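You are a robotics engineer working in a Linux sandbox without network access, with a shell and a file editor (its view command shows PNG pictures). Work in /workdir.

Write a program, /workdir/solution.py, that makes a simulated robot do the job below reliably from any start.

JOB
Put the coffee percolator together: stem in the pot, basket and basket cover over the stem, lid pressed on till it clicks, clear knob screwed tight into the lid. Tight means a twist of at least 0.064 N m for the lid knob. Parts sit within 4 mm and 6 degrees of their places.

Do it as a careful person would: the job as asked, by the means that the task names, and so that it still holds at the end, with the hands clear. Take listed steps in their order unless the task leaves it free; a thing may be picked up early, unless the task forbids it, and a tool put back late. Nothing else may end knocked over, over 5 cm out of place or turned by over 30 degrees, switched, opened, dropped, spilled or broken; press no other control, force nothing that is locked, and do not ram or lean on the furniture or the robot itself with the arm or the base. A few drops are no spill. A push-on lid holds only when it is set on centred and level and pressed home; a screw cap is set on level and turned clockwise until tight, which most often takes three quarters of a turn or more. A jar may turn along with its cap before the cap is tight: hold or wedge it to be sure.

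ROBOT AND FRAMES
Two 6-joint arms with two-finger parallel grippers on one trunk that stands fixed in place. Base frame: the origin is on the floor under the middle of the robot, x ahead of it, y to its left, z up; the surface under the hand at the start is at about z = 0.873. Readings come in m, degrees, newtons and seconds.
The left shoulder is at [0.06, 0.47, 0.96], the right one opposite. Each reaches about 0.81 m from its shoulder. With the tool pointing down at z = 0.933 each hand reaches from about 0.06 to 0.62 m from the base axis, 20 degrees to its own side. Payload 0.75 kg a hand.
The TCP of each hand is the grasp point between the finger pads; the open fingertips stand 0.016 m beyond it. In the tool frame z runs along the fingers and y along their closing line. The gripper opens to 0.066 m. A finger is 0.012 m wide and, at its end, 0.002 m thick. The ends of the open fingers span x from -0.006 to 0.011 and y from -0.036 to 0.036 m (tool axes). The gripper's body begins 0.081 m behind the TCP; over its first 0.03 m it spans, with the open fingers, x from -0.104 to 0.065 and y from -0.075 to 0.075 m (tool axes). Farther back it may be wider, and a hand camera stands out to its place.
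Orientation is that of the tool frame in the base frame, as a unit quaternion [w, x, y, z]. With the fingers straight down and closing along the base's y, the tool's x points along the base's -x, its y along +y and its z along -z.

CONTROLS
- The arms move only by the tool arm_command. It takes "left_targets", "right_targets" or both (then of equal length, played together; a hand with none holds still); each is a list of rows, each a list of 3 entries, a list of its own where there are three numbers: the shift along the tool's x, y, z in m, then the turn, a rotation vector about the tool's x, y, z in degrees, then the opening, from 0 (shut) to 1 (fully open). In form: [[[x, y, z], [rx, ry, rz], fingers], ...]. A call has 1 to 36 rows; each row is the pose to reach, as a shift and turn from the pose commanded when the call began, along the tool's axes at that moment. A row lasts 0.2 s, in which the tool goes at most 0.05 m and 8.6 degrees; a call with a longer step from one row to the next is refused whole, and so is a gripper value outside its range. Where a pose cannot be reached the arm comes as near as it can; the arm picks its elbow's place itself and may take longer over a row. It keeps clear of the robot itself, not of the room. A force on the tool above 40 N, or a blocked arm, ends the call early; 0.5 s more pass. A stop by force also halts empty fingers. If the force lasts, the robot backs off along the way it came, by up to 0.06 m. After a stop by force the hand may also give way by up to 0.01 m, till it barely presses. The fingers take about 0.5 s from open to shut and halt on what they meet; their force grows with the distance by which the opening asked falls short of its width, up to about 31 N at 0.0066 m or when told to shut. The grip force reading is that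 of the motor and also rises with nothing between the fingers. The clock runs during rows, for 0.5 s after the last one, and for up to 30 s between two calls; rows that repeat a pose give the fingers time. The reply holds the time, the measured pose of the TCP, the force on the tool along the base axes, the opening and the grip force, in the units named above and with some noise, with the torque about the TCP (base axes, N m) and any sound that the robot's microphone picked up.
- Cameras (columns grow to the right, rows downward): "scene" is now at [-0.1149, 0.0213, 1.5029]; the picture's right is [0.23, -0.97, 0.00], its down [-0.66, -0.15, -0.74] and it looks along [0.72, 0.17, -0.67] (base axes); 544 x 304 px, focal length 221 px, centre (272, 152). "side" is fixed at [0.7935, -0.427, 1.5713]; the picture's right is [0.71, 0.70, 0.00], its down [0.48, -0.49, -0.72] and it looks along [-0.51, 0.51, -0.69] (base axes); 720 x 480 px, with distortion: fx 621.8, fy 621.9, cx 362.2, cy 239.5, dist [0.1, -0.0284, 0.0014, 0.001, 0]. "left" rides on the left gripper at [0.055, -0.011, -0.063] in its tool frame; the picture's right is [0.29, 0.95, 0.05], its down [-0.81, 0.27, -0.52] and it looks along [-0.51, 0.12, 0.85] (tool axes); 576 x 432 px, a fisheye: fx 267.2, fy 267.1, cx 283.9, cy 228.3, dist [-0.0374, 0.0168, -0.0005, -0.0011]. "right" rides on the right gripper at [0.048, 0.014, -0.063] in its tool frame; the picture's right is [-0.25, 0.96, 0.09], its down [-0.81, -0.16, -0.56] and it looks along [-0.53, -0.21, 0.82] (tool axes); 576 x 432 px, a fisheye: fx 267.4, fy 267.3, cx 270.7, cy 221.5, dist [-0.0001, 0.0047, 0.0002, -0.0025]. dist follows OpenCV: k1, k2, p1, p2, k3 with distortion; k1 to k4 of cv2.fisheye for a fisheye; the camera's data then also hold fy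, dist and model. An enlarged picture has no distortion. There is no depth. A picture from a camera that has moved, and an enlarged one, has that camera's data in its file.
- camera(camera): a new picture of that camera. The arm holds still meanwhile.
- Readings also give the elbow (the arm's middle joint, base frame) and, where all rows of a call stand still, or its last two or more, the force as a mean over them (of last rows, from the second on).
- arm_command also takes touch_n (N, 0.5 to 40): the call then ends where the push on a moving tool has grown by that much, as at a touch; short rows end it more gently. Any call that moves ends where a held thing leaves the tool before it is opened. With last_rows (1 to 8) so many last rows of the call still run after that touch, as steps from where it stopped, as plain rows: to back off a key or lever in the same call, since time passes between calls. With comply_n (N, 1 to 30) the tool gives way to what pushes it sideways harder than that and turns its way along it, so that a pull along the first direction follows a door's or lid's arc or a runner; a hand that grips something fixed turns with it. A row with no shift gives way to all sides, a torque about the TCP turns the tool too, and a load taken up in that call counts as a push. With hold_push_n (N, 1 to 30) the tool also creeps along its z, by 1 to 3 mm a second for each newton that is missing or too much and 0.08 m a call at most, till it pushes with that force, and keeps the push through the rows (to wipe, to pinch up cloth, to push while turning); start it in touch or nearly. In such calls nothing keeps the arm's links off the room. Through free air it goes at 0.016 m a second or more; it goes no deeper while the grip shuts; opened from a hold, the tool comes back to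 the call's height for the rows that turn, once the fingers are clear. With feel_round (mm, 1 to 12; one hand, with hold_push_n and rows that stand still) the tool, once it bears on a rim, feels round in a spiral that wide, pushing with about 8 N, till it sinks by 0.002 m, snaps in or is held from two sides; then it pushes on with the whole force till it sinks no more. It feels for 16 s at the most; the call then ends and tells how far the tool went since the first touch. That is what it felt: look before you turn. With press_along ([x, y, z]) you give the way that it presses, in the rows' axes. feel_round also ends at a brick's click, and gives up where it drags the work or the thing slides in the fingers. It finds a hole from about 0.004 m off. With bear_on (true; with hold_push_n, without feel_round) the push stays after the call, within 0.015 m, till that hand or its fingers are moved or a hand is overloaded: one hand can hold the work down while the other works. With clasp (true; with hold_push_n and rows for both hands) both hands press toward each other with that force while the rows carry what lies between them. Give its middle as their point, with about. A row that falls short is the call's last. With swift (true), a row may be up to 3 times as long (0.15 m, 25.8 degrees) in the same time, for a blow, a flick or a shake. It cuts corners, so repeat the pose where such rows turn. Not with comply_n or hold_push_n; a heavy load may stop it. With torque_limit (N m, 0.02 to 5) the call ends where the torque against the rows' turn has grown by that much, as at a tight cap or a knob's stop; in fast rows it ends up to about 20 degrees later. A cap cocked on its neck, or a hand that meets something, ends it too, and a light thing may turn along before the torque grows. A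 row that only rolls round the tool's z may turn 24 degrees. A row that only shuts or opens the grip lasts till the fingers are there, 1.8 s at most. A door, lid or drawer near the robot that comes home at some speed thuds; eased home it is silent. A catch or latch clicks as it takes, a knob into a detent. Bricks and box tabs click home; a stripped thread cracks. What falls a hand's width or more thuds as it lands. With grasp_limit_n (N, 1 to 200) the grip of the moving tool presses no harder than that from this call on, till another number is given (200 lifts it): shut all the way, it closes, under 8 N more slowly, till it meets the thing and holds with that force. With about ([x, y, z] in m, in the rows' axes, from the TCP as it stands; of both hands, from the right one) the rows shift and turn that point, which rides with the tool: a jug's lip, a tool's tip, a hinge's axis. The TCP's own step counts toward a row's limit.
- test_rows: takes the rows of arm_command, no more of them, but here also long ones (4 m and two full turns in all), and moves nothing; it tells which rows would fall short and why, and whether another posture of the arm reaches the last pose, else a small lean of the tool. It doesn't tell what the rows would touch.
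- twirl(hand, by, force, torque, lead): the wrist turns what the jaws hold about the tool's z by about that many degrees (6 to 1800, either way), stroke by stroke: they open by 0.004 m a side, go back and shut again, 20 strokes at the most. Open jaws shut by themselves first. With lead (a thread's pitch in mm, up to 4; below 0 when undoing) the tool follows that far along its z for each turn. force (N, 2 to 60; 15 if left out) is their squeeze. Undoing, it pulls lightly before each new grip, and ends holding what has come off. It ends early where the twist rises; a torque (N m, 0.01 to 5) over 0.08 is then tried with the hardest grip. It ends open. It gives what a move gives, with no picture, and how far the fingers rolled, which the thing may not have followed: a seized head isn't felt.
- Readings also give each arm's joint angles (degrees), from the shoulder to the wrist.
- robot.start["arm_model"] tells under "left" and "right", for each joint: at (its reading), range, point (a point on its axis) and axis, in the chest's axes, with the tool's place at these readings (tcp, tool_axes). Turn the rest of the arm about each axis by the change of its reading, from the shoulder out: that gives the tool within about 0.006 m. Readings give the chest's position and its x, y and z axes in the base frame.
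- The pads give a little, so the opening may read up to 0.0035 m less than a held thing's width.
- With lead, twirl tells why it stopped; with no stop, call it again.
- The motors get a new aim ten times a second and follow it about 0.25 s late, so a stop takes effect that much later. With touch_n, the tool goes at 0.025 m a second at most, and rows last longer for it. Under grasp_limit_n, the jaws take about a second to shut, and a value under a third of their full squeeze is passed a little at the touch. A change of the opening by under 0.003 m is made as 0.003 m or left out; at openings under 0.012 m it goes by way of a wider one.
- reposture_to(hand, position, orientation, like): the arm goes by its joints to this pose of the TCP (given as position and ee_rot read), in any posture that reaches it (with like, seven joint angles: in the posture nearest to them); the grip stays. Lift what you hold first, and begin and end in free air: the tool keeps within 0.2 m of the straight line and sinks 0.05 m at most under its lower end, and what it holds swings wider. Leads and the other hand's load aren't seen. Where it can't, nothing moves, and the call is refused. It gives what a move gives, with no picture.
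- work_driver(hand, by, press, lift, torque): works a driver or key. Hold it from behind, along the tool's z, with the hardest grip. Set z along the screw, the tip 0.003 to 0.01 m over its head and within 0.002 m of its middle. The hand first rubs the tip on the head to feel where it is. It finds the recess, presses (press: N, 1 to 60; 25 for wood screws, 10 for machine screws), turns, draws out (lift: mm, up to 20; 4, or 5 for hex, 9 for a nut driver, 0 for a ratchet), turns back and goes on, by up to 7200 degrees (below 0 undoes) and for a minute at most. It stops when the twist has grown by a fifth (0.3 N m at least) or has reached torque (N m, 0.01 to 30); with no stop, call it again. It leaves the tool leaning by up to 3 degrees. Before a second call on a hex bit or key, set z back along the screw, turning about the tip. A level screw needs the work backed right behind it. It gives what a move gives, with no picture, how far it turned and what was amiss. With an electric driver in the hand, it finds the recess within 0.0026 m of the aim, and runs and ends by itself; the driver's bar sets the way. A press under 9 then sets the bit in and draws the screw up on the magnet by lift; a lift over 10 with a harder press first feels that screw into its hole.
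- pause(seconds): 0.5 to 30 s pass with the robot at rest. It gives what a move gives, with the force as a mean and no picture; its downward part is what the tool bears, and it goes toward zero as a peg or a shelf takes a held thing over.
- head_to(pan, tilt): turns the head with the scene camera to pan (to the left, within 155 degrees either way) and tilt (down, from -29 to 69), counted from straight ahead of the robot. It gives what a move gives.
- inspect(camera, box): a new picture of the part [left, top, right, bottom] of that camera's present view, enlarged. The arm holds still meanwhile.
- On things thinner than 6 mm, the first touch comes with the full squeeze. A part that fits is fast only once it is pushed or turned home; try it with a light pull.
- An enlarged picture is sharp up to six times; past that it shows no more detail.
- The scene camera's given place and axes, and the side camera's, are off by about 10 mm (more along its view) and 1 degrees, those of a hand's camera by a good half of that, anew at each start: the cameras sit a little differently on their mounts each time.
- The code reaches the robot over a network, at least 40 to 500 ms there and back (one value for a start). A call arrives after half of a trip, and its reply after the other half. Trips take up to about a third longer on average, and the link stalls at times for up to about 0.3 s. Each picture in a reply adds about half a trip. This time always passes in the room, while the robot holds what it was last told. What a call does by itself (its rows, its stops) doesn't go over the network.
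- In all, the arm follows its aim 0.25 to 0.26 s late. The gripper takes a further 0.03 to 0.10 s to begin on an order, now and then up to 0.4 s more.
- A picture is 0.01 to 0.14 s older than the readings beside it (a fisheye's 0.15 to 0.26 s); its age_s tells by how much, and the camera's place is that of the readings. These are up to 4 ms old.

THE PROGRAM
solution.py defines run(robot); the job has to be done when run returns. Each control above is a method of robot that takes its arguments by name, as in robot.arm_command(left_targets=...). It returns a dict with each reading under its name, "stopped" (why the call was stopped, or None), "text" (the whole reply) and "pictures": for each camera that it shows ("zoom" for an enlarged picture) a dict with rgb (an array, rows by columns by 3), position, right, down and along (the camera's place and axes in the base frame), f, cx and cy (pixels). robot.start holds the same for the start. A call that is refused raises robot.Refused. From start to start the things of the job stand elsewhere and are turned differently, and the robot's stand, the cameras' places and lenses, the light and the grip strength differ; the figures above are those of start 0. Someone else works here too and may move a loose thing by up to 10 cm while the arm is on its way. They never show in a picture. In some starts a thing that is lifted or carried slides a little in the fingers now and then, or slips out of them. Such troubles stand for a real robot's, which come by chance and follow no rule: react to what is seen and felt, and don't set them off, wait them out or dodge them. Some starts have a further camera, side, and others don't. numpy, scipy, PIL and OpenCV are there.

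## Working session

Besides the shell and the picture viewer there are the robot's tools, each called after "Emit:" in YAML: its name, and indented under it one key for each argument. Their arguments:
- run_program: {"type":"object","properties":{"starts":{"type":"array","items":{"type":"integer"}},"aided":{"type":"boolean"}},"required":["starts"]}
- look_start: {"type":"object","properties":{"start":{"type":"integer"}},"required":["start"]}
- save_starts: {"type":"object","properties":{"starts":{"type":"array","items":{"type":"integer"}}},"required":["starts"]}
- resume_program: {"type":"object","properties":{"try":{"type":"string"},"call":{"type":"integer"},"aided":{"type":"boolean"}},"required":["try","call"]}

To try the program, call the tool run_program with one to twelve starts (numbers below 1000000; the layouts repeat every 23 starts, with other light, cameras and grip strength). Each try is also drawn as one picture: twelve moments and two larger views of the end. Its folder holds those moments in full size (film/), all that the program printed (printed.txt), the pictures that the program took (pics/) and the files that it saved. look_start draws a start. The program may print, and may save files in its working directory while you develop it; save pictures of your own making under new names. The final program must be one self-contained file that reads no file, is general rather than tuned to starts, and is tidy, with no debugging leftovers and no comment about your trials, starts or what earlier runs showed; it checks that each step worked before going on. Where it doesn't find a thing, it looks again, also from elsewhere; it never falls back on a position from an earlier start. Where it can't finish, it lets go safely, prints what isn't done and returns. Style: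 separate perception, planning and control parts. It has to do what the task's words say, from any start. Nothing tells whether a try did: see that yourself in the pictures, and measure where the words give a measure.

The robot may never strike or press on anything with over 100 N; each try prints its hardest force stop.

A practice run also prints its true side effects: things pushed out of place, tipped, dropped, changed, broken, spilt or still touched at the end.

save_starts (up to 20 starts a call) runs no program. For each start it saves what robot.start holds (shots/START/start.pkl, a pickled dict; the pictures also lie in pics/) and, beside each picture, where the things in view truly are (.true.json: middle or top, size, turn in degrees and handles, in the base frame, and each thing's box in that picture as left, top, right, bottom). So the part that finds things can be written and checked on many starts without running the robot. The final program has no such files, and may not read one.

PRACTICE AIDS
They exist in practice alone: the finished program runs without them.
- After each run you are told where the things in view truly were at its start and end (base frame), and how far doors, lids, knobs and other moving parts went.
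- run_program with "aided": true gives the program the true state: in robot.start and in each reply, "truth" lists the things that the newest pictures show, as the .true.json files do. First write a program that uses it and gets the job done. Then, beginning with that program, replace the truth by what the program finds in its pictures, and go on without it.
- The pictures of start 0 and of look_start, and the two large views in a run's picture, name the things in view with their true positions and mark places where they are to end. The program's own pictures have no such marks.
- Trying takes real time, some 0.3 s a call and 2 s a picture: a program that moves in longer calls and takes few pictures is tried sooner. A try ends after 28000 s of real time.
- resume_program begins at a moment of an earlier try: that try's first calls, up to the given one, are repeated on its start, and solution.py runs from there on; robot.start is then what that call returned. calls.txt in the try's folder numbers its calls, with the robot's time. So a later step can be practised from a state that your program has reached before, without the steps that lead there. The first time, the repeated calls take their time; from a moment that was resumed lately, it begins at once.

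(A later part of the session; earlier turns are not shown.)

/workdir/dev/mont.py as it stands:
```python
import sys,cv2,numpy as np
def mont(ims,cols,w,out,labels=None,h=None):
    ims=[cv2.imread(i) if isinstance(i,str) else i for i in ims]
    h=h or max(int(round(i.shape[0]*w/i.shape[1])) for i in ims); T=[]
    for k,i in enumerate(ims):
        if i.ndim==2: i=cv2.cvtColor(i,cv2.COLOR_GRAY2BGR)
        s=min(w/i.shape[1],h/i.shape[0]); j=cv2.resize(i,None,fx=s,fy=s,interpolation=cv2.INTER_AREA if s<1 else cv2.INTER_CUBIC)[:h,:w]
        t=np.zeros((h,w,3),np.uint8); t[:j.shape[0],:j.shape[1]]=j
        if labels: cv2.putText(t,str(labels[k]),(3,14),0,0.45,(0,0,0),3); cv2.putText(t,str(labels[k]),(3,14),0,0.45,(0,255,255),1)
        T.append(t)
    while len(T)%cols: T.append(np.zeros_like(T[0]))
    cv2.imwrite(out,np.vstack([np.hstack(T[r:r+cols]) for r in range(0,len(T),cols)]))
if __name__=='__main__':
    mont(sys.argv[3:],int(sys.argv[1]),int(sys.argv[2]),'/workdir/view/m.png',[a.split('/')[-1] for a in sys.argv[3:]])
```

```bash
cd /workdir; cat src/i_plans.py
```

```text
# ---------------------------------------------------------------------------
# Planning: grips, viewpoints and places on the counter
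# ---------------------------------------------------------------------------

# For each part: height of the fingertips and width of what they close on (mm), range of the pitch (degrees).
GRIPS = {"pot": (119, 2.7, -50, 60), "stem": (118, 7.7, 0, 55), "basket": (28, 13.5, -30, 40),
         "cover": (10.5, 15.4, -40, 45), "lid": (23, 36.3, -40, 40), "knob": (9, 30.1, -50, 50)}
RIM_RADIUS = 48.5
# Points round handle and spout; they are to stay over the counter, also when the pot turns along with the knob.
POT_OUTLINE = MM * np.array([(108, 0, 0), (95, 35, 0), (95, -35, 0), (-75, 0, 0)])
# What each part goes into, or over.
MATES = {"stem": "pot", "basket": "stem", "cover": "stem", "lid": "pot", "knob": "lid"}
YAWS = np.arange(-180, 180, 10) * DEG


def opening_for(world, name):
    return world.length(GRIPS[name][1]) + 0.017


def holds(world, name):
    """The ways to hold a part: a cost, and the part in the tool frame."""
    tips, _, least, most = GRIPS[name]
    if name in ("stem", "knob") and world.lies(name):
        least, most = -65, 65
    back = 4 * MM if name in ("cover", "lid") else 7 * MM
    for pitch in np.arange(least, most + 1, 5) * DEG:
        R, height = attitude(0, pitch), world.length(tips) + back * np.cos(pitch) + 4 * MM * abs(np.sin(pitch))
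        pads = [UP * height]
        if name == "pot":
            shallower = np.interp(pitch, [45 * DEG, 60 * DEG], [0, 7.5 * MM])
            pads = [np.array([0, side * world.length(RIM_RADIUS), height + shallower]) for side in (-1, 1)]
        for place in pads:
            tool = Pose(place - R @ [PAD_MIDDLE, 0, FINGERTIP - back], R)
            yield (pitch / (40 * DEG)) ** 2, Body(world.shape(name), tool.inverse())


def carrying(held, foot, yaw):
    """The tool pose that has the held part upright, with its foot at that place."""
    R = turn(UP * yaw) @ swing(DOWNWARD @ held.pose.axis, UP) @ DOWNWARD
    return Pose(foot - R @ held.pose.p, R)


def taking(held, frame, yaw):
    """The tool pose that has the held part in that frame, turned by yaw about its axis."""
    return frame @ carrying(held, np.zeros(3), yaw)


def rightings(world, name):
    """Costs and axes of the frames in which a part may be gripped; it is let go with that frame upright.

    A fallen knob is so near a ball that it may also be turned up by stages, or moved as it lies.
    """
    axis = world.poses[name].axis
    tilt = angle_between(UP, axis) if world.lies(name) else 0.0
    options = [(0, leaning(bearing(axis), tilt))]
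    if name == "knob" and tilt:
        ways = YAWS[::6] if tilt > 160 * DEG else [bearing(axis)]
        options += [(rest / 8, leaning(way, tilt - rest * DEG))
                    for rest in FALLEN[name] for way in ways if (rest - 15) * DEG < tilt]
    return options


def grip_frame(world, name, axes=np.eye(3)):
    """The frame with these axes that shares with a part the point where it is gripped."""
    tips = world.length(GRIPS[name][0]) + 5 * MM
    return Pose(world.body(name).at(tips) - axes[:, 2] * tips, axes)


def hover_height(world):
    """The height at which a part's foot is well clear of the assembly."""
    return max(world.body(name).top[2] for name in world.assembly()) + 0.016


def shortfall(value, wanted):
    return np.maximum(0.0, 1 - value / wanted) ** 2


def distance_to_way(points, start, ends):
    """How far points lie from the straight ways from start to ends."""
    way = ends - start
    share = (((points - start) * way).sum(-1) / np.maximum((way * way).sum(-1), 1e-12)).clip(0, 1)
    return norm(start + way * share[..., None] - points)


class Planner:
    """Chooses poses for one arm, while the other one is at rest."""

    def __init__(self, world, arm):
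        self.world, self.arm, self.chain = world, arm, arm.chain
        self.rest = Pose(self.chain.shoulder * [1, 0.85, 1] + [0.22, 0, 0.19], attitude(0, 0))

    def room(self, names, tallest=np.inf):
        """A room with these parts, the other hand, and the clutter up to some height."""
        world = self.world
        tubes = [tube for name in names if name in world.poses for tube in tubes_of(world, name)]
        clutter = np.minimum(world.worktop.clutter, [np.inf] * 4 + [world.counter + tallest])
        for name, pose in world.poses.items():
            clutter = clutter[norm(clutter[:, :2] - pose.p[:2]) > world.shape(name).radius + 0.025]
        return Room(world.counter, tubes + list(clutter), np.r_[self.rest.p * [1, -1, 1] + UP * 0.08, 0.11])

    def pilot(self, gap, load=None, ignored=(), tallest=np.inf):
        return Pilot(self.chain, self.room(set(self.world.poses) - set(ignored), tallest), gap, load)

    def reach(self, points):
        return norm((points - self.chain.shoulder)[..., :2])

    def strain(self, tool):
        """How awkward a tool pose is for the arm."""
        q = self.chain.inverse(tool)
        if q is None or abs(tool.p[1]) > abs(self.chain.shoulder[1]):
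            return np.inf
        leeway = min((q - self.chain.limits[0]).min(), (self.chain.limits[1] - q).min())
        return (4 * shortfall(self.chain.slack(tool), 0.05) + 4 * shortfall(leeway, 20 * DEG)
                + 4 * shortfall(q[4], 40 * DEG) + 0.03 * abs(q - self.arm.q)[5] + 0.1 * q[3] ** 2)

    def approach_costs(self, held, frame, rise, gap, close):
        """For each of YAWS, the cost of coming down by rise to that frame; some parts may be passed close."""
        upright = [name for name in close if name in self.world.poses and not self.world.lies(name)]
        tight = Pilot(self.chain, self.room(upright, tallest=-1), gap)
        wide, wary = self.pilot(gap, ignored=close, tallest=0.03), self.pilot(gap, ignored=close)
        costs = np.full(len(YAWS), np.inf)
        for k, yaw in enumerate(YAWS):
            tool = taking(held, frame, yaw)
            strain = max(self.strain(tool), self.strain(tool.shifted(UP * rise)))
            if strain < np.inf and abs(tool.R[2, 1]) < 0.18 and (near := tight.clearance(tool)) > 0:
                far = wary.clearance(tool)
                if far > 3 * MM or wide.clearance(tool) > 3 * MM:
                    costs[k] = strain + 4 * shortfall(max(far, -5 * MM), 0.025) + 2 * shortfall(near, 4 * MM)
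        return costs

    def standing_costs(self, name, held, frame):
        """For each of YAWS, the cost of taking a part in that frame, or of leaving it there."""
        in_pot = norm((frame.p - self.world.poses["pot"].p)[:2]) < 0.05
        close = [name] + self.world.assembly() * bool(in_pot)
        return self.approach_costs(held, frame, 0.04, opening_for(self.world, name), close)

    def fitting(self, name, held):
        """Cost, yaw, and height over its seat at which a held part is best let go."""
        world, options = self.world, []
        least, most = np.multiply(GRIPS[name][2:], DEG)
        if not least - 8 * DEG < np.arctan2(-held.pose.axis[0], -held.pose.axis[2]) < most + 8 * DEG:
            return np.inf, 0, 0
        for drop in (0, 0.007, 0.014) if name == "basket" else (0,):
            frame = Pose(world.seat(name).p + UP * drop)
            rise = hover_height(world) + 0.005 - frame.p[2]
            costs = self.approach_costs(held, frame, rise, opening_for(world, name) - 0.007, world.assembly())
            options.append((costs.min() + 80 * drop, YAWS[costs.argmin()], drop))
        return min(options)

    def grip(self, name, spot=None):
        """The cost of taking a part to a spot, or else into the pot, and the grip for it, if there is one."""
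        world, best = self.world, (np.inf, None)
        for detour, axes in rightings(world, name)[:1 if spot is None else None]:
            for cost, held in sorted(holds(world, name), key=lambda hold: hold[0]):
                cost += detour
                if cost < best[0]:
                    picks = self.standing_costs(name, held, grip_frame(world, name, axes))
                    cost += picks.min()
                if cost < best[0] and spot is None:
                    cost += self.fitting(name, held)[0]
                elif cost < best[0]:
                    cost += self.standing_costs(name, held, Pose(spot)).min()
                if cost < best[0]:
                    best = (cost, (held, YAWS[picks.argmin()], axes))
        return best

    def gets_at(self, name):
        """Whether the arm can take a part where it is."""
        return any(self.standing_costs(name, held, grip_frame(self.world, name)).min() < 5
                   for _, held in sorted(holds(self.world, name), key=lambda hold: -hold[0]))

    def rim_grip(self, spot):
        """The cost of drawing the pot to a spot, and the hold and yaw for it; None if there is none."""
        best, foot = (np.inf, None), self.world.poses["pot"].p
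        pilot = self.pilot(0.02, ignored=self.world.assembly())
        for lean, held in sorted(holds(self.world, "pot"), key=lambda hold: hold[0]):
            if lean > best[0]:
                break
            costs = 0.5 * lean + self.standing_costs("pot", held, Pose(foot))
            for cost, yaw in zip(costs, YAWS):
                start, end = carrying(held, foot, yaw), carrying(held, spot, yaw)
                cost += self.strain(end.shifted(UP * 0.04))
                if cost < best[0] and pilot.passable(start, poses_between(start, end, 0.02), lambda tool: 5 * MM):
                    best = (cost, (held, yaw))
        return best

    def over_lid(self, rise):
        """The upright tool pose with the fingertips so far over the lid, and the wrist wound back."""
        top = self.world.body("lid").top
        return Pose(top + UP * (FINGERTIP + rise), attitude(bearing(top - self.chain.shoulder) + 165 * DEG, 0))

    def viewpoints(self, mount, target, distances, screens, earlier):
        """Tool poses that show the target clear of the fingers; first those near, and unlike the earlier ones."""
        pilot, options = self.pilot(FULL_GAP), []
        weights = np.array([1.5, 1, 1, 1.5, 1, 0.5])
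        marks = target + np.array([0 * UP] + [0.012 * heading(angle) for angle in YAWS[::9]])
        for yaw, pitch, distance in lattice(YAWS[::2], np.arange(-45, 31, 15) * DEG, distances):
            R = attitude(yaw, pitch)
            tool = Pose(target - R @ mount.to_world(unit([0, -0.4, 1]) * distance), R)
            eye, cost = tool.to_world(mount.p), 0.3 * self.strain(tool)
            if cost == np.inf or unit(eye - target)[2] < 0.5 or (lost := hidden(marks, eye, screens))[0]:
                continue
            q = self.chain.inverse(tool)
            novelty = min([norm((q - other) * weights) for other in earlier] + [1.6])
            cost += lost.sum() + 0.25 * norm((q - self.arm.q) * weights) - novelty + 3 * distance
            options.append((cost, tool))
        options.sort(key=lambda option: option[0])
        return (tool for _, tool in options if pilot.clearance(tool) > 0.03)

    def asides(self, mount, held, hover, marks):
        """Tool poses beside the hover pose; first those from which hand and load hide the fewest marks."""
        own = [Block(corners, 3 * MM) for corners in finger_corners(self.arm.gap) + [held.extent()]]
        pilot, options = self.pilot(self.arm.gap, held), []
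        for angle, offset, rise in lattice(YAWS[::3], np.arange(0.03, 0.13, 0.015), [0.005, 0.03, 0.06]):
            tool = hover.shifted(heading(angle) * offset + UP * rise)
            eye = tool @ mount
            seen = unit(marks - eye.p) @ eye.axis > np.cos(40 * DEG)
            seen &= ~hidden(tool.to_local(marks), mount.p, own)
            cost = angle_between(UP, eye.p - marks.mean(axis=0)) ** 2 + 4 * (offset + rise)
            options.append((cost + 0.3 * self.strain(tool) + 5 * shortfall(seen.mean(), 1), tool))
        options.sort(key=lambda option: option[0])
        return (tool for cost, tool in options if cost < np.inf and pilot.clearance(tool) > 0.01)

    def search_spots(self, name, eye):
        """Places from above which to search the counter for a part; first where most is hidden from the eye."""
        world, spots = self.world, self.spots(0.02)
        spots = spots[np.minimum(self.reach(spots), self.reach(spots * [1, -1, 1])) < 0.72]
        for other in set(world.poses) - {name}:
            spots = spots[norm((spots - world.poses[other].p)[:, :2]) > world.shape(other).radius + 0.035]
        unseen = spots[hidden(spots, eye, world.neighbours(name))]
        crowds = (norm(spots[:, None] - unseen) < 0.04).sum(axis=1)
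        return spots[best_apart(spots, crowds - norm(spots - world.poses["pot"].p), 0.13, 10)]

    def pot_spots(self, wanted, limit, bearable):
        """The pot's place, and good ones to draw it to: their costs, and the parts that are in the way."""
        world, foot = self.world, self.world.poses["pot"].p
        radius, worktop = world.shape("pot").radius, world.worktop
        spots = np.vstack([foot, self.spots(radius + 0.015)])
        narrowest = worktop.room_at(np.linspace(foot, spots, 12)).min(axis=0)
        spots = spots[narrowest >= min(radius, worktop.room_at(foot) - 5 * MM)]
        reach, length = self.reach(spots), norm(spots - foot)
        costs = 8 * (reach - wanted).clip(0) + 5 * (reach > limit) + 1.5 * length + 0.25 * (length > 0)
        for way in world.handle - np.array([0, 35 * DEG]):
            costs += 0.5 * (worktop.room_at(spots[:, None] + POT_OUTLINE @ turn(UP * way).T) == 0).sum(axis=1)
        blocked = {}
        for name in world.loose():
            part, girth = world.poses[name].p, world.shape(name).radius
            blocked[name] = (norm(spots - part) < radius + max(girth + 0.02, 0.055)) & (length > 0)
            for out, size in ((0, radius), (0.075, 0.02), (-0.058, 0.012)):
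                point = part - heading(world.handle) * out
                needed = min(girth + size + 0.012, norm(point - foot) - 1 * MM)
                blocked[name] |= distance_to_way(point, foot, spots) < needed
            costs += np.where(blocked[name], 1.0, 8 * shortfall(norm(spots - part), 0.15))
        costs[0] *= reach[0] > bearable
        return [(costs[i], spots[i], [name for name in blocked if blocked[name][i]])
                for i in [0] + best_apart(spots, -costs, 0.04, 12)]

    def spots(self, room):
        """Places with that much bare counter round them, not too near the shoulder."""
        worktop = self.world.worktop
        spots = worktop.points.reshape(*worktop.SHAPE, 3)[::2, ::2].reshape(-1, 3)
        spots = spots[(worktop.room_at(spots) > room) & (self.reach(spots) > 0.33)]
        return np.c_[spots[:, :2], np.full(len(spots), self.world.counter)]

    def free_spots(self, name, origin, taker, pot_spot):
        """Costs and places for a part that this arm and the taker reach, off the pot's way to its spot."""
        world, girth = self.world, self.world.shape(name).radius
        spots = self.spots(girth + 0.015)
        costs = 2 * norm(spots - origin) + 2 * shortfall(world.worktop.room_at(spots) - girth, 0.05)
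        for out, size in ((0, 0.055), (0.075, 0.02)):
            apart = distance_to_way(spots - heading(world.handle) * out, world.poses["pot"].p, pot_spot)
            costs += 40 * shortfall(apart - size - max(girth, 0.035), 0.045)
        for other in set(world.loose()) - {name}:
            costs += 40 * shortfall(world.room_round(other, spots) - girth, 0.09 if world.lies(other) else 0.03)
        far = sum(100 * (planner.reach(spots) - 0.5).clip(0) ** 2 for planner in (self, taker, taker))
        return [(costs[i], spots[i]) for i in best_apart(spots, -costs - far, 0.04, 10) if costs[i] < 12]

    def resting_place(self, name, held, taker):
        """The best spot to stand a part on as it is held; None if there is none."""
        spots = self.free_spots(name, self.arm.tool.p, taker, self.world.poses["pot"].p)
        costs = [cost + self.standing_costs(name, held, Pose(spot)).min() for cost, spot in spots]
        return spots[np.argmin(costs)][1] if min(costs, default=np.inf) < np.inf else None

    def relocation(self, name, taker, pot_spot):
        """Cost and spot of the best move of a part by this arm, to where the taker can fit it from."""
        world, best = self.world, (np.inf, None)
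        for cost, spot in self.free_spots(name, world.poses[name].p, taker, pot_spot):
            if cost < best[0]:
                cost += self.grip(name, spot)[0]
            if cost < best[0]:
                later = world.foreseen({name: spot, "pot": pot_spot}, name)
                cost += Planner(later, taker.arm).grip(name, spot)[0]
            if cost < best[0]:
                best = (cost, spot)
        return best


def plan_pot_move(planners, names, reaches):
    """Where the pot is to go for the first arm to fit these parts, which arm draws it, and what is in the way."""
    world, foot = planners[0].world, planners[0].world.poses["pot"].p

    def stranded(state, name):
        return not any(Planner(state, planner.arm).gets_at(name) for planner in planners)

    stuck, best = {name for name in world.loose() if stranded(world, name)}, (np.inf, foot, 0, [])
    for cost, spot, blockers in planners[0].pot_spots(*reaches):
        if cost < best[0]:
            efforts = [0.2 * planner.rim_grip(spot)[0] + rank if norm(spot - foot) else 0
                       for rank, planner in enumerate(planners)]
            cost += min(efforts)
        if cost < best[0]:
            cut_off = {name for name in set(names) & set(world.loose()) - set(blockers)
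                       if stranded(world.foreseen({"pot": spot}, name), name)}
            cost += len(cut_off) + 3 * len(cut_off & stuck) + 100 * len(stuck & set(blockers))
            if cost < best[0]:
                best = (cost, spot, np.argmin(efforts), blockers + sorted(cut_off - stuck))
    return best[1:]
```

```bash
cd /workdir; ls runs/054_start165 | head -30; ls runs/054_start165/pics | head -20; cd runs/054_start165; python3 ../../dev/mont.py 4 400 v001_*.jpg v002_*.jpg v003_*.jpg v010_*.jpg v018_*.jpg v020_*.jpg v021_*.jpg v022_*.jpg v023_*.jpg v024_*.jpg v027*.jpg v028*.jpg
```

```text
calls.txt
film
film.png
log.txt
pics
printed.txt
solution.py
state_c042.pkl
state_c044.pkl
state_c048.pkl
state_c053.pkl
state_c057.pkl
state_c062.pkl
state_c066.pkl
state_c073.pkl
state_c077.pkl
state_c082.pkl
state_c086.pkl
state_c091.pkl
state_survey.pkl
v001_stem.jpg
v001_stem.pkl
v002_basket.jpg
v002_basket.pkl
v003_cover.jpg
v003_cover.pkl
v004_basket.jpg
v004_basket.pkl
v005_cover.jpg
v005_cover.pkl
000_left.json
000_left.png
000_right.json
000_right.png
000_scene.json
000_scene.png
000_side.json
000_side.png
005_scene.json
005_scene.png
006_zoom.json
006_zoom.png
007_zoom.json
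007_zoom.png
008_zoom.json
008_zoom.png
009_zoom.json
009_zoom.png
012_zoom.json
012_zoom.png
```

View /workdir/view/m.png

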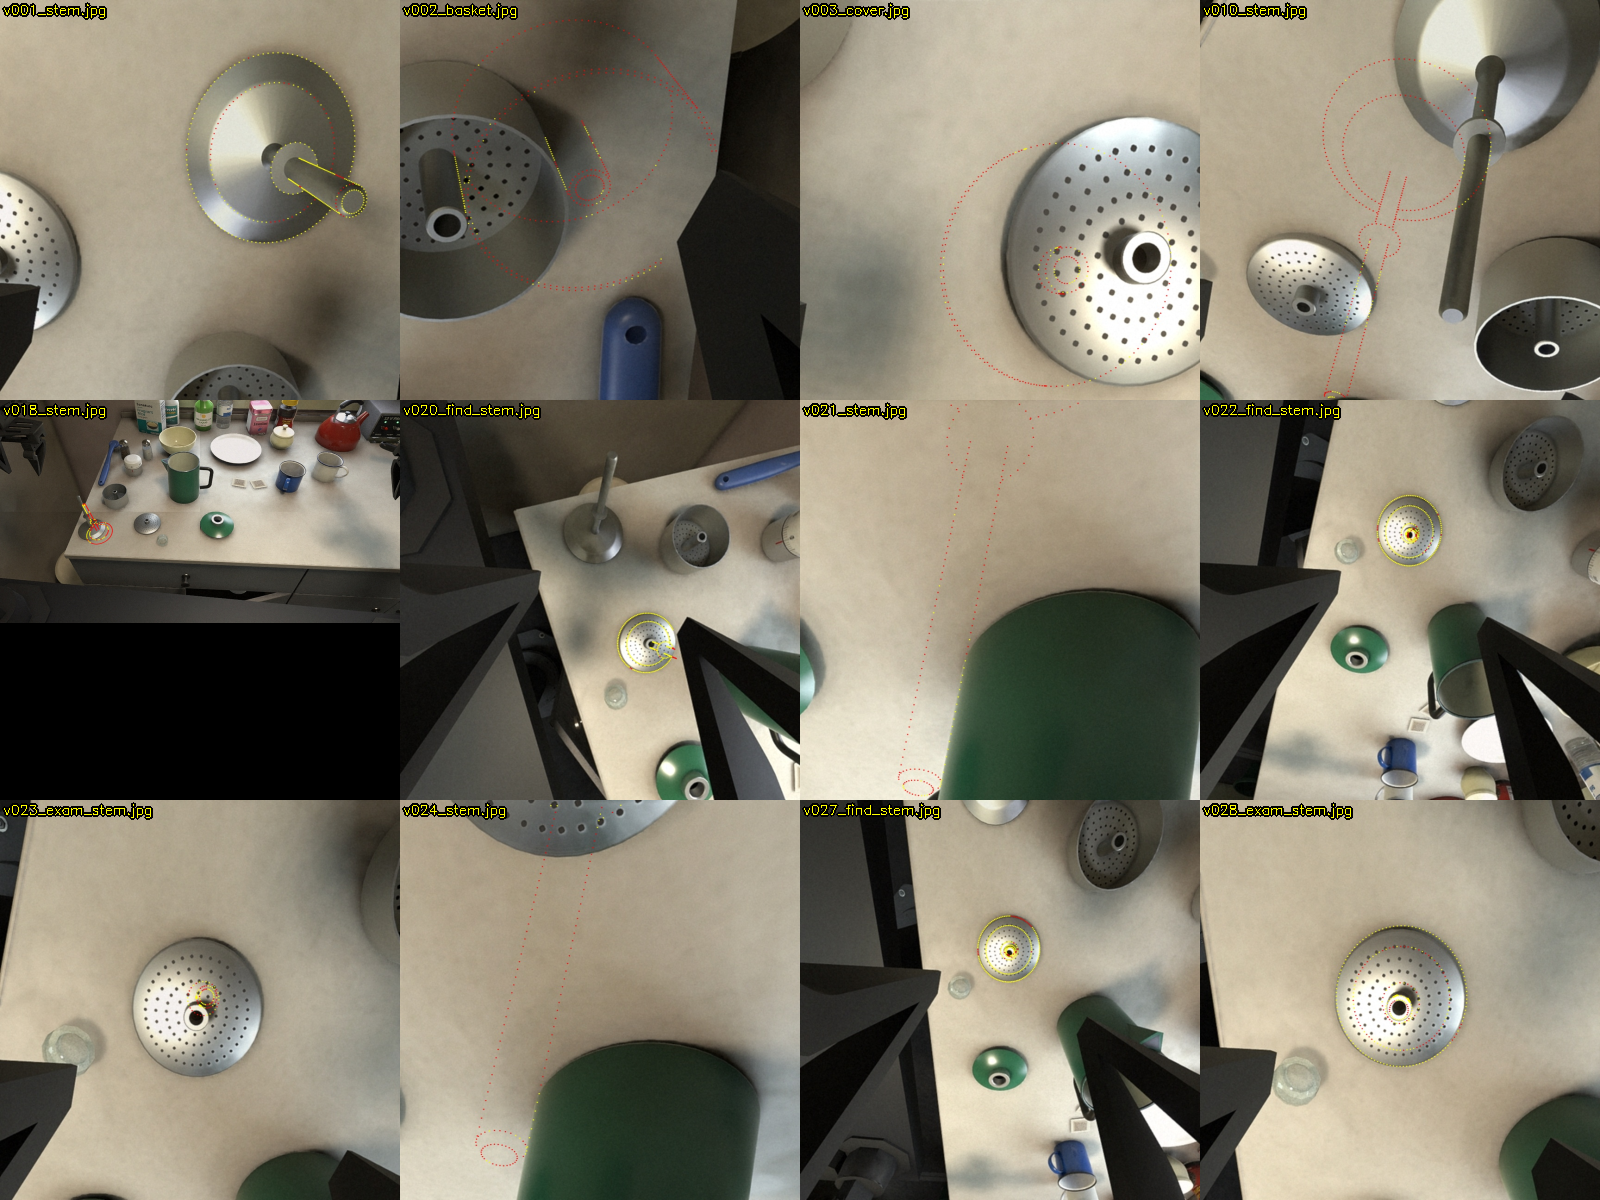

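```bash
cd /workdir; cat src/e_search.py src/f_world.py
```

```text
# ---------------------------------------------------------------------------
# Perception: searching the counter for the parts and for free room
# ---------------------------------------------------------------------------

def scan(view, shape, rest, middle, reach, screens):
    """Scores and poses of the likeliest places for a shape that rests so, within reach of middle."""
    cell = np.clip(0.1 * norm(view.pose.p - middle), 0.03, 0.08)
    ticks = np.arange(-np.ceil(reach / cell), np.ceil(reach / cell) + 1) * cell
    places, scores = [], []
    for centre in lattice(ticks, ticks, [0]) + middle:
        if norm(centre - middle) > reach + cell / 2 or not view.holds(view.project(centre), -20):
            continue
        points, tangents = Body(shape, rest.shifted(centre)).outline(view.pose.p)
        stride = len(points) // 90 + 1
        points, tangents = points[::stride], tangents[::stride]
        density = view.pixels_per_metre(centre)
        spread = max(1.2, max(0.05 * shape.radius, 1 * MM) * density)
        side = np.linspace(-cell / 2, cell / 2, int(cell * density / (1.3 * spread)) + 1, endpoint=False)
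        shifts = lattice(side, side, [0])
        slants = view.slant_of(view.trace(points, tangents)[1])
        scores.append(view.agreement(view.project(points + shifts[:, None]), slants, spread).mean(axis=1))
        places.append(centre + shifts)
    if not places:
        return []
    places, scores = np.vstack(places), np.hstack(scores)
    scores[hidden(places + rest.to_world(UP * shape.height / 2), view.pose.p, screens)] = -np.inf
    return [(scores[i], rest.shifted(places[i])) for i in best_apart(places, scores, 0.015, 12)]


def faintness(view, body, screens):
    """Near 1 where the counter has much the same colour at the body's place as round it, as with a clear thing."""
    eye, ticks = view.pose, np.linspace(-1.4, 1.4, 15) * body.shape.radius
    points = body.middle + lattice(ticks, ticks, [0]) @ eye.R.T
    points = points[~hidden(points + unit(points - eye.p) * 0.05, eye.p, screens)]
    if len(points) < 60:
        return 0.0
    colours = np.log(sample(view.image, view.project(points)[None])[0] + 10)
    contrast = np.percentile(abs(colours - np.median(colours, axis=0)).mean(axis=1), 70)
    return np.exp(-(contrast / 0.21) ** 4)


def likeness(view, sighting, screens):
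    """How much a sighting looks like the real part: above 1 it is to be believed."""
    points, tangents, shown = view.open_outline(sighting, screens)
    if shown < 0.35:
        return 0.0
    pixels, normals = view.trace(points, tangents)
    spread = max(1.0, 0.5 * MM * view.pixels_per_metre(sighting.pose.p))
    evidence = (view.agreement(pixels, view.slant_of(normals), spread).mean() + sighting.score)
    evidence *= min(1.0, 0.7 + shown / 2)
    return evidence * faintness(view, sighting, screens) / 0.8 if sighting.shape.clear else evidence / 1.15


def find(view, shape, rests, middle, reach, screens, depth):
    """The best believable sighting of a shape in one of these resting poses, or None."""
    guesses = [(score, Body(shape, pose)) for rest in rests
               for score, pose in scan(view, shape, rest, middle, reach, screens)]
    guesses.sort(key=lambda guess: -guess[0] * (faintness(view, guess[1], screens) if shape.clear else 1))
    sightings = [locate(view, body, screens, 5 * MM, depth=depth) for _, body in guesses[:3 + len(rests) // 4]]
    best = max(sightings, key=lambda sighting: likeness(view, sighting, screens), default=None)
    return best if best and likeness(view, best, screens) > 1 else None


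def right_way_round(view, basket, screens):
    """The sighting of a basket on its side, with the open end where the tube shows; None if that is in doubt."""
    ends = [basket.pose, Pose(basket.top, basket.pose.R * [1, -1, -1])]
    away, facing = sorted(ends, key=lambda end: end.axis @ (view.pose.p - basket.middle))
    points, tangents, _ = view.open_outline(Body(basket.shape, facing), screens)
    tube = (abs(tangents @ facing.axis) > 0.9) & (norm(facing.to_local(points)[:, :2]) < 0.01)
    if tube.sum() < 8:
        return None
    basket.pose = facing if view.match(*view.trace(points[tube], tangents[tube]), 2)[1].mean() > 0.35 else away
    return basket


def find_handle(view, pot, screens, before):
    """The bearing of the pot's handle; where the view leaves it open, the one nearest to that before."""
    bearings, lengths = np.arange(-180, 180, 2) * DEG, []
    for angle in bearings:
        line = handle_line(pot, angle)
        tangents = np.tile(unit(np.gradient(line, axis=0)), (2, 1))
        points = np.tile(line, (2, 1))
        sides = np.repeat([-HANDLE_RADIUS, HANDLE_RADIUS], len(line))[:, None]
        points += sides * unit(np.cross(tangents, points - view.pose.p))
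        pixels, normals = view.trace(points, tangents)
        shown = view.holds(pixels) & ~hidden(points, view.pose.p, [pot, *screens])
        fit = view.agreement(pixels, view.slant_of(normals), 1.5 * MM * view.pixels_per_metre(line[0]))
        lengths.append((fit - 0.35) @ shown * norm(line[1] - line[0]))
    return bearings[np.argmax(lengths + 3 * MM * np.cos(bearings - before))]


def disc(radius):
    return cv2.getStructuringElement(cv2.MORPH_ELLIPSE, (2 * radius + 1, 2 * radius + 1))


def without_specks(mask, least):
    """The patches of a mask that have at least that many cells."""
    patches = cv2.connectedComponents(mask.astype(np.uint8))[1]
    return ((patches > 0) & (np.bincount(patches.ravel())[patches] >= least)).astype(np.uint8)


def hull(mask):
    corners = cv2.convexHull(cv2.findNonZero(mask.astype(np.uint8)))
    return cv2.fillConvexPoly(np.zeros(mask.shape, np.uint8), corners, 1)


class Worktop:
    """Where the counter is bare but for the parts, and what else may stand on it."""

    CELL, CORNER, SHAPE = 4 * MM, np.array([0.14, -0.5]), (180, 275)
    TALLEST, SPECK = 0.11, 0.04 ** 2

    def __init__(self, view, counter, parts, screens):
        cells = np.indices(self.SHAPE).reshape(2, -1).T
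        self.points = np.c_[cells * self.CELL + self.CORNER, np.full(len(cells), counter)]
        aparts = [norm((self.points - part.pose.p)[:, :2]) - part.shape.radius for part in parts]
        apart = np.min(aparts, axis=0).reshape(self.SHAPE)
        screens = screens + [Block(part.extent()) for part in parts if part.shape.height < 0.1]
        behind = hidden(self.points, view.pose.p, screens).reshape(self.SHAPE)
        plain = self.plain(view, apart) | (apart < 0)
        bare = cv2.morphologyEx(plain | cv2.dilate(behind.astype(np.uint8), disc(3)), cv2.MORPH_CLOSE, disc(3))
        bare = 1 - without_specks(1 - bare, self.SPECK / self.CELL ** 2)
        within = hull(plain)
        self.distance = cv2.distanceTransform(np.pad(bare & within, 1), cv2.DIST_L2, 5)[1:-1, 1:-1] * self.CELL
        self.clutter = self.carve(within & (1 - bare), view.pose.p, counter)

    def texture(self, view):
        """For each cell: its colour in a view, whether it is in the picture, and whether it looks even there."""
        soft = np.log(cv2.GaussianBlur(view.image, (0, 0), 1.2) + 25)
        across, down = cv2.Sobel(soft, -1, 1, 0), cv2.Sobel(soft, -1, 0, 1)
        upright_seam, level_seam = (slice(middle - 6, middle + 6) for middle in view.size // 2)
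        across[:, upright_seam] = down[level_seam] = 0
        slope = np.hypot(across, down).mean(axis=2) / 8
        grain = max(0.01, 1.4 * np.median(slope))
        edges = without_specks(cv2.morphologyEx(slope, cv2.MORPH_TOPHAT, disc(5)) > grain, 30)
        pixels = view.project(self.points).reshape(*self.SHAPE, 2)
        shown = view.holds(pixels)
        return sample(soft, pixels), shown, shown & (sample(cv2.dilate(edges, disc(2)), pixels) == 0)

    def oddities(self, view, screens, middle, reach, radius):
        """Where a view shows something of about that radius on the bare counter, within reach of middle."""
        _, shown, even = self.texture(view)
        known = hidden(self.points, view.pose.p, screens).reshape(self.SHAPE) | (self.distance == 0)
        odd = (shown & ~even) & (cv2.dilate(known.astype(np.uint8), disc(2)) == 0)
        shares = cv2.GaussianBlur(odd.astype(float), (0, 0), 0.7 * radius / self.CELL).ravel()
        shares[(shares < 0.25) | (norm(self.points - middle) > reach)] = -np.inf
        behind, eye = self.points[best_apart(self.points, shares, 3 * radius, 3)], view.pose.p
        return behind + (eye - behind) * radius / (eye[2] - behind[:, 2:])

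    def plain(self, view, apart):
        """The cells of the even surface that the parts stand on."""
        colours, _, even = self.texture(view)
        labels = cv2.connectedComponents(cv2.erode(even.astype(np.uint8), disc(2)))[1]
        beside = (labels > 0) & (apart > 0) & (apart < 0.03)
        main = labels == np.bincount(labels[beside]).argmax()
        votes = np.bincount(labels[beside & (hull(main | (apart < 0)) > 0)])
        tone = np.median(colours[main], axis=0)
        shades = {label: np.median(colours[labels == label], axis=0) - tone for label in np.flatnonzero(votes > 8)}
        kept = [label for label, shade in shades.items() if np.ptp(shade) < 0.12 and abs(shade.mean()) < 0.7]
        return cv2.dilate(np.isin(labels, kept).astype(np.uint8), disc(3))

    def carve(self, taken, eye, counter):
        """Columns (x, y, 0, radius, top) that hold whatever else stands on the counter."""
        taken = cv2.morphologyEx(taken, cv2.MORPH_OPEN, disc(2))
        feet = self.points.reshape(*self.SHAPE, 3)[::4, ::4][taken[::4, ::4] > 0]
        tops = np.full(len(feet), self.TALLEST)
        for height in np.arange(self.TALLEST, 0, -0.005):
            shadows = eye + (feet - eye) * (eye[2] - counter) / (eye[2] - counter - height)
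            tops[self.room_at(shadows) > 0] = height
        return np.c_[feet[:, :2], np.tile([0, 3 * self.CELL], (len(feet), 1)), counter + tops]

    def room_at(self, points):
        """How far the bare counter extends round each point."""
        cells = np.rint((points[..., :2] - self.CORNER) / self.CELL).astype(int)
        return self.distance[tuple(np.moveaxis(cells.clip(0, np.array(self.SHAPE) - 1), -1, 0))]
# ---------------------------------------------------------------------------
# Perception: what is believed about the parts
# ---------------------------------------------------------------------------

ORDER = ["stem", "basket", "cover", "lid", "knob"]
# Height of each part's foot over that of the pot when it has been set in, in mm.
SEATS = {"pot": 0.0, "stem": 3.5, "basket": 67.2, "cover": 107.3, "lid": 127.2, "knob": 157.5}
# Tilts (degrees) at which the parts come to rest after a fall, and from which they can be stood up again.
FALLEN = {"stem": [104.5], "basket": [90], "cover": [], "lid": [], "knob": [50, 90, 128, 180]}
# Tilts at which a part is sought that may lean on something.
LEANS = [10, 20, 30]


class World:
    """Where the parts were last seen, and which of them are in the pot."""

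    def __init__(self, calibration):
        self.calibration = calibration
        self.poses, self.fitted = {}, []
        self.handle, self.worktop = 0.0, None

    @property
    def counter(self):
        return self.calibration.counter

    def length(self, drawn):
        """A length of the drawings (mm) as it is on these parts (m)."""
        return drawn * MM * self.calibration.scale

    def shape(self, name):
        return SHAPES[name].scaled(self.calibration.scale)

    def body(self, name):
        return Body(self.shape(name), self.poses[name])

    def standing(self, place):
        return Pose([place[0], place[1], self.counter])

    def stands(self, pose):
        """Whether a part at this pose stands upright on the counter."""
        return pose.axis[2] > np.cos(10 * DEG) and abs(pose.p[2] - self.counter) < 0.02

    def lies(self, name):
        return self.poses[name].axis[2] < np.cos(14 * DEG)

    def rests(self, name, tilts):
        """Poses of a part at these tilts and all bearings, as it rests with its middle over the origin."""
        shape, poses = self.shape(name), []
        for tilt in np.multiply(tilts, DEG):
            count = 1 + int(np.sin(tilt) * np.clip(shape.radius / MM, 20, 36))
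            for way in np.arange(count) * 2 * np.pi / count:
                body = Body(shape, Pose(R=leaning(way, tilt)))
                poses.append(body.pose.shifted(-np.r_[body.middle[:2], body.bottom()]))
        return poses

    def seat(self, name):
        return self.poses["pot"].shifted(UP * self.length(SEATS[name]))

    def assembly(self):
        return ["pot", *self.fitted]

    def landmark(self, name):
        """The part by which to find that one, and how high it sits: a lid hides most of its pot."""
        return ("lid", self.length(SEATS["lid"])) if name == "pot" and "lid" in self.fitted else (name, 0.0)

    def loose(self):
        return [name for name in self.poses if name not in self.assembly()]

    def footprint(self, name):
        """Discs (x, y, radius) that cover a part as seen from above."""
        body = self.body(name)
        return np.array([(*body.at(z)[:2], r) for r, z in body.shape.profile])

    def room_round(self, name, points):
        """How far points lie from a part, as seen from above."""
        discs = self.footprint(name)
        return (norm(points[..., None, :2] - discs[:, :2]) - discs[:, 2]).min(axis=-1)

    def crowding(self, name):
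        """The loose parts that may keep a hand from that one, the nearest first."""
        gaps = {other: self.room_round(name, self.body(other).middle) - self.shape(other).radius
                for other in self.loose() if other != name}
        return sorted((other for other in gaps if gaps[other] < 0.07), key=gaps.get)

    def screens(self, but=None):
        """What may hide a part."""
        screens = [self.body(name) for name in self.poses if name != but]
        return screens + handle_and_spout(self.body("pot"), self.handle)

    def neighbours(self, name):
        """What may hide a part that has been moved."""
        return list(map(self.body, self.loose())) if name == "pot" else self.screens(name)

    def put(self, name, pose):
        """Notes where a part is; what is in the pot goes along with it."""
        if name == "pot":
            for inside in filter(self.in_pot, ORDER):
                self.poses[inside] = self.poses[inside].shifted(pose.p - self.poses["pot"].p)
        self.poses[name] = pose

    def note(self, name, sighting):
        """Takes in a sighting of a part's landmark."""
        height = self.landmark(name)[1]
        self.put(name, resting_pose(sighting, self.counter + height).shifted(-UP * height))

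    def adopt_marks(self):
        """Takes over the places of the parts that the calibration has been done on."""
        for name, mark in self.calibration.marks.items():
            self.put(name, self.standing(self.calibration.state[mark:mark + 2]))

    def foreseen(self, spots, due):
        """The world as it will be with some parts at other spots, when that part is due."""
        later = copy.copy(self)
        later.poses = {**self.poses, **{name: Pose(spot) for name, spot in spots.items()}}
        later.fitted = ORDER[:ORDER.index(due)]
        later.poses.update({name: later.seat(name) for name in later.fitted})
        return later

    def in_pot(self, name):
        """Whether a part is in or on the pot, fitted or not."""
        return name in self.poses and norm((self.body(name).middle - self.poses["pot"].p)[:2]) < 0.05


def point_at_height(sighting, mark, height):
    """The point at mark on a sighted part's axis, its depth weighed against the height it should have."""
    point = sighting.at(mark)
    ray = unit(point - sighting.eye.p)
    vagueness = ray @ np.linalg.inv(sighting.weight[:5, :5] + np.eye(5))[:3, :3] @ ray
    vagueness += (norm(point - sighting.eye.p) * 0.25 * MM / sighting.shape.radius) ** 2
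    return point + ray * ray[2] * (height - point[2]) * vagueness / (vagueness * ray[2] ** 2 + (1 * MM) ** 2)


def resting_pose(sighting, level):
    """The pose that a sighting speaks for, given that a part near that level rests on it."""
    shape, pose = sighting.shape, sighting.pose
    mark = shape.pivot if shape.height < 0.14 * shape.scale else 0.1
    if abs(sighting.bottom() - level) > 0.04:
        return pose
    if pose.axis[2] > np.cos(10 * DEG):
        return Pose(point_at_height(sighting, mark, level + mark) - UP * mark)
    height = level + sighting.at(mark)[2] - sighting.bottom()
    return pose.shifted(point_at_height(sighting, mark, height) - sighting.at(mark))
```

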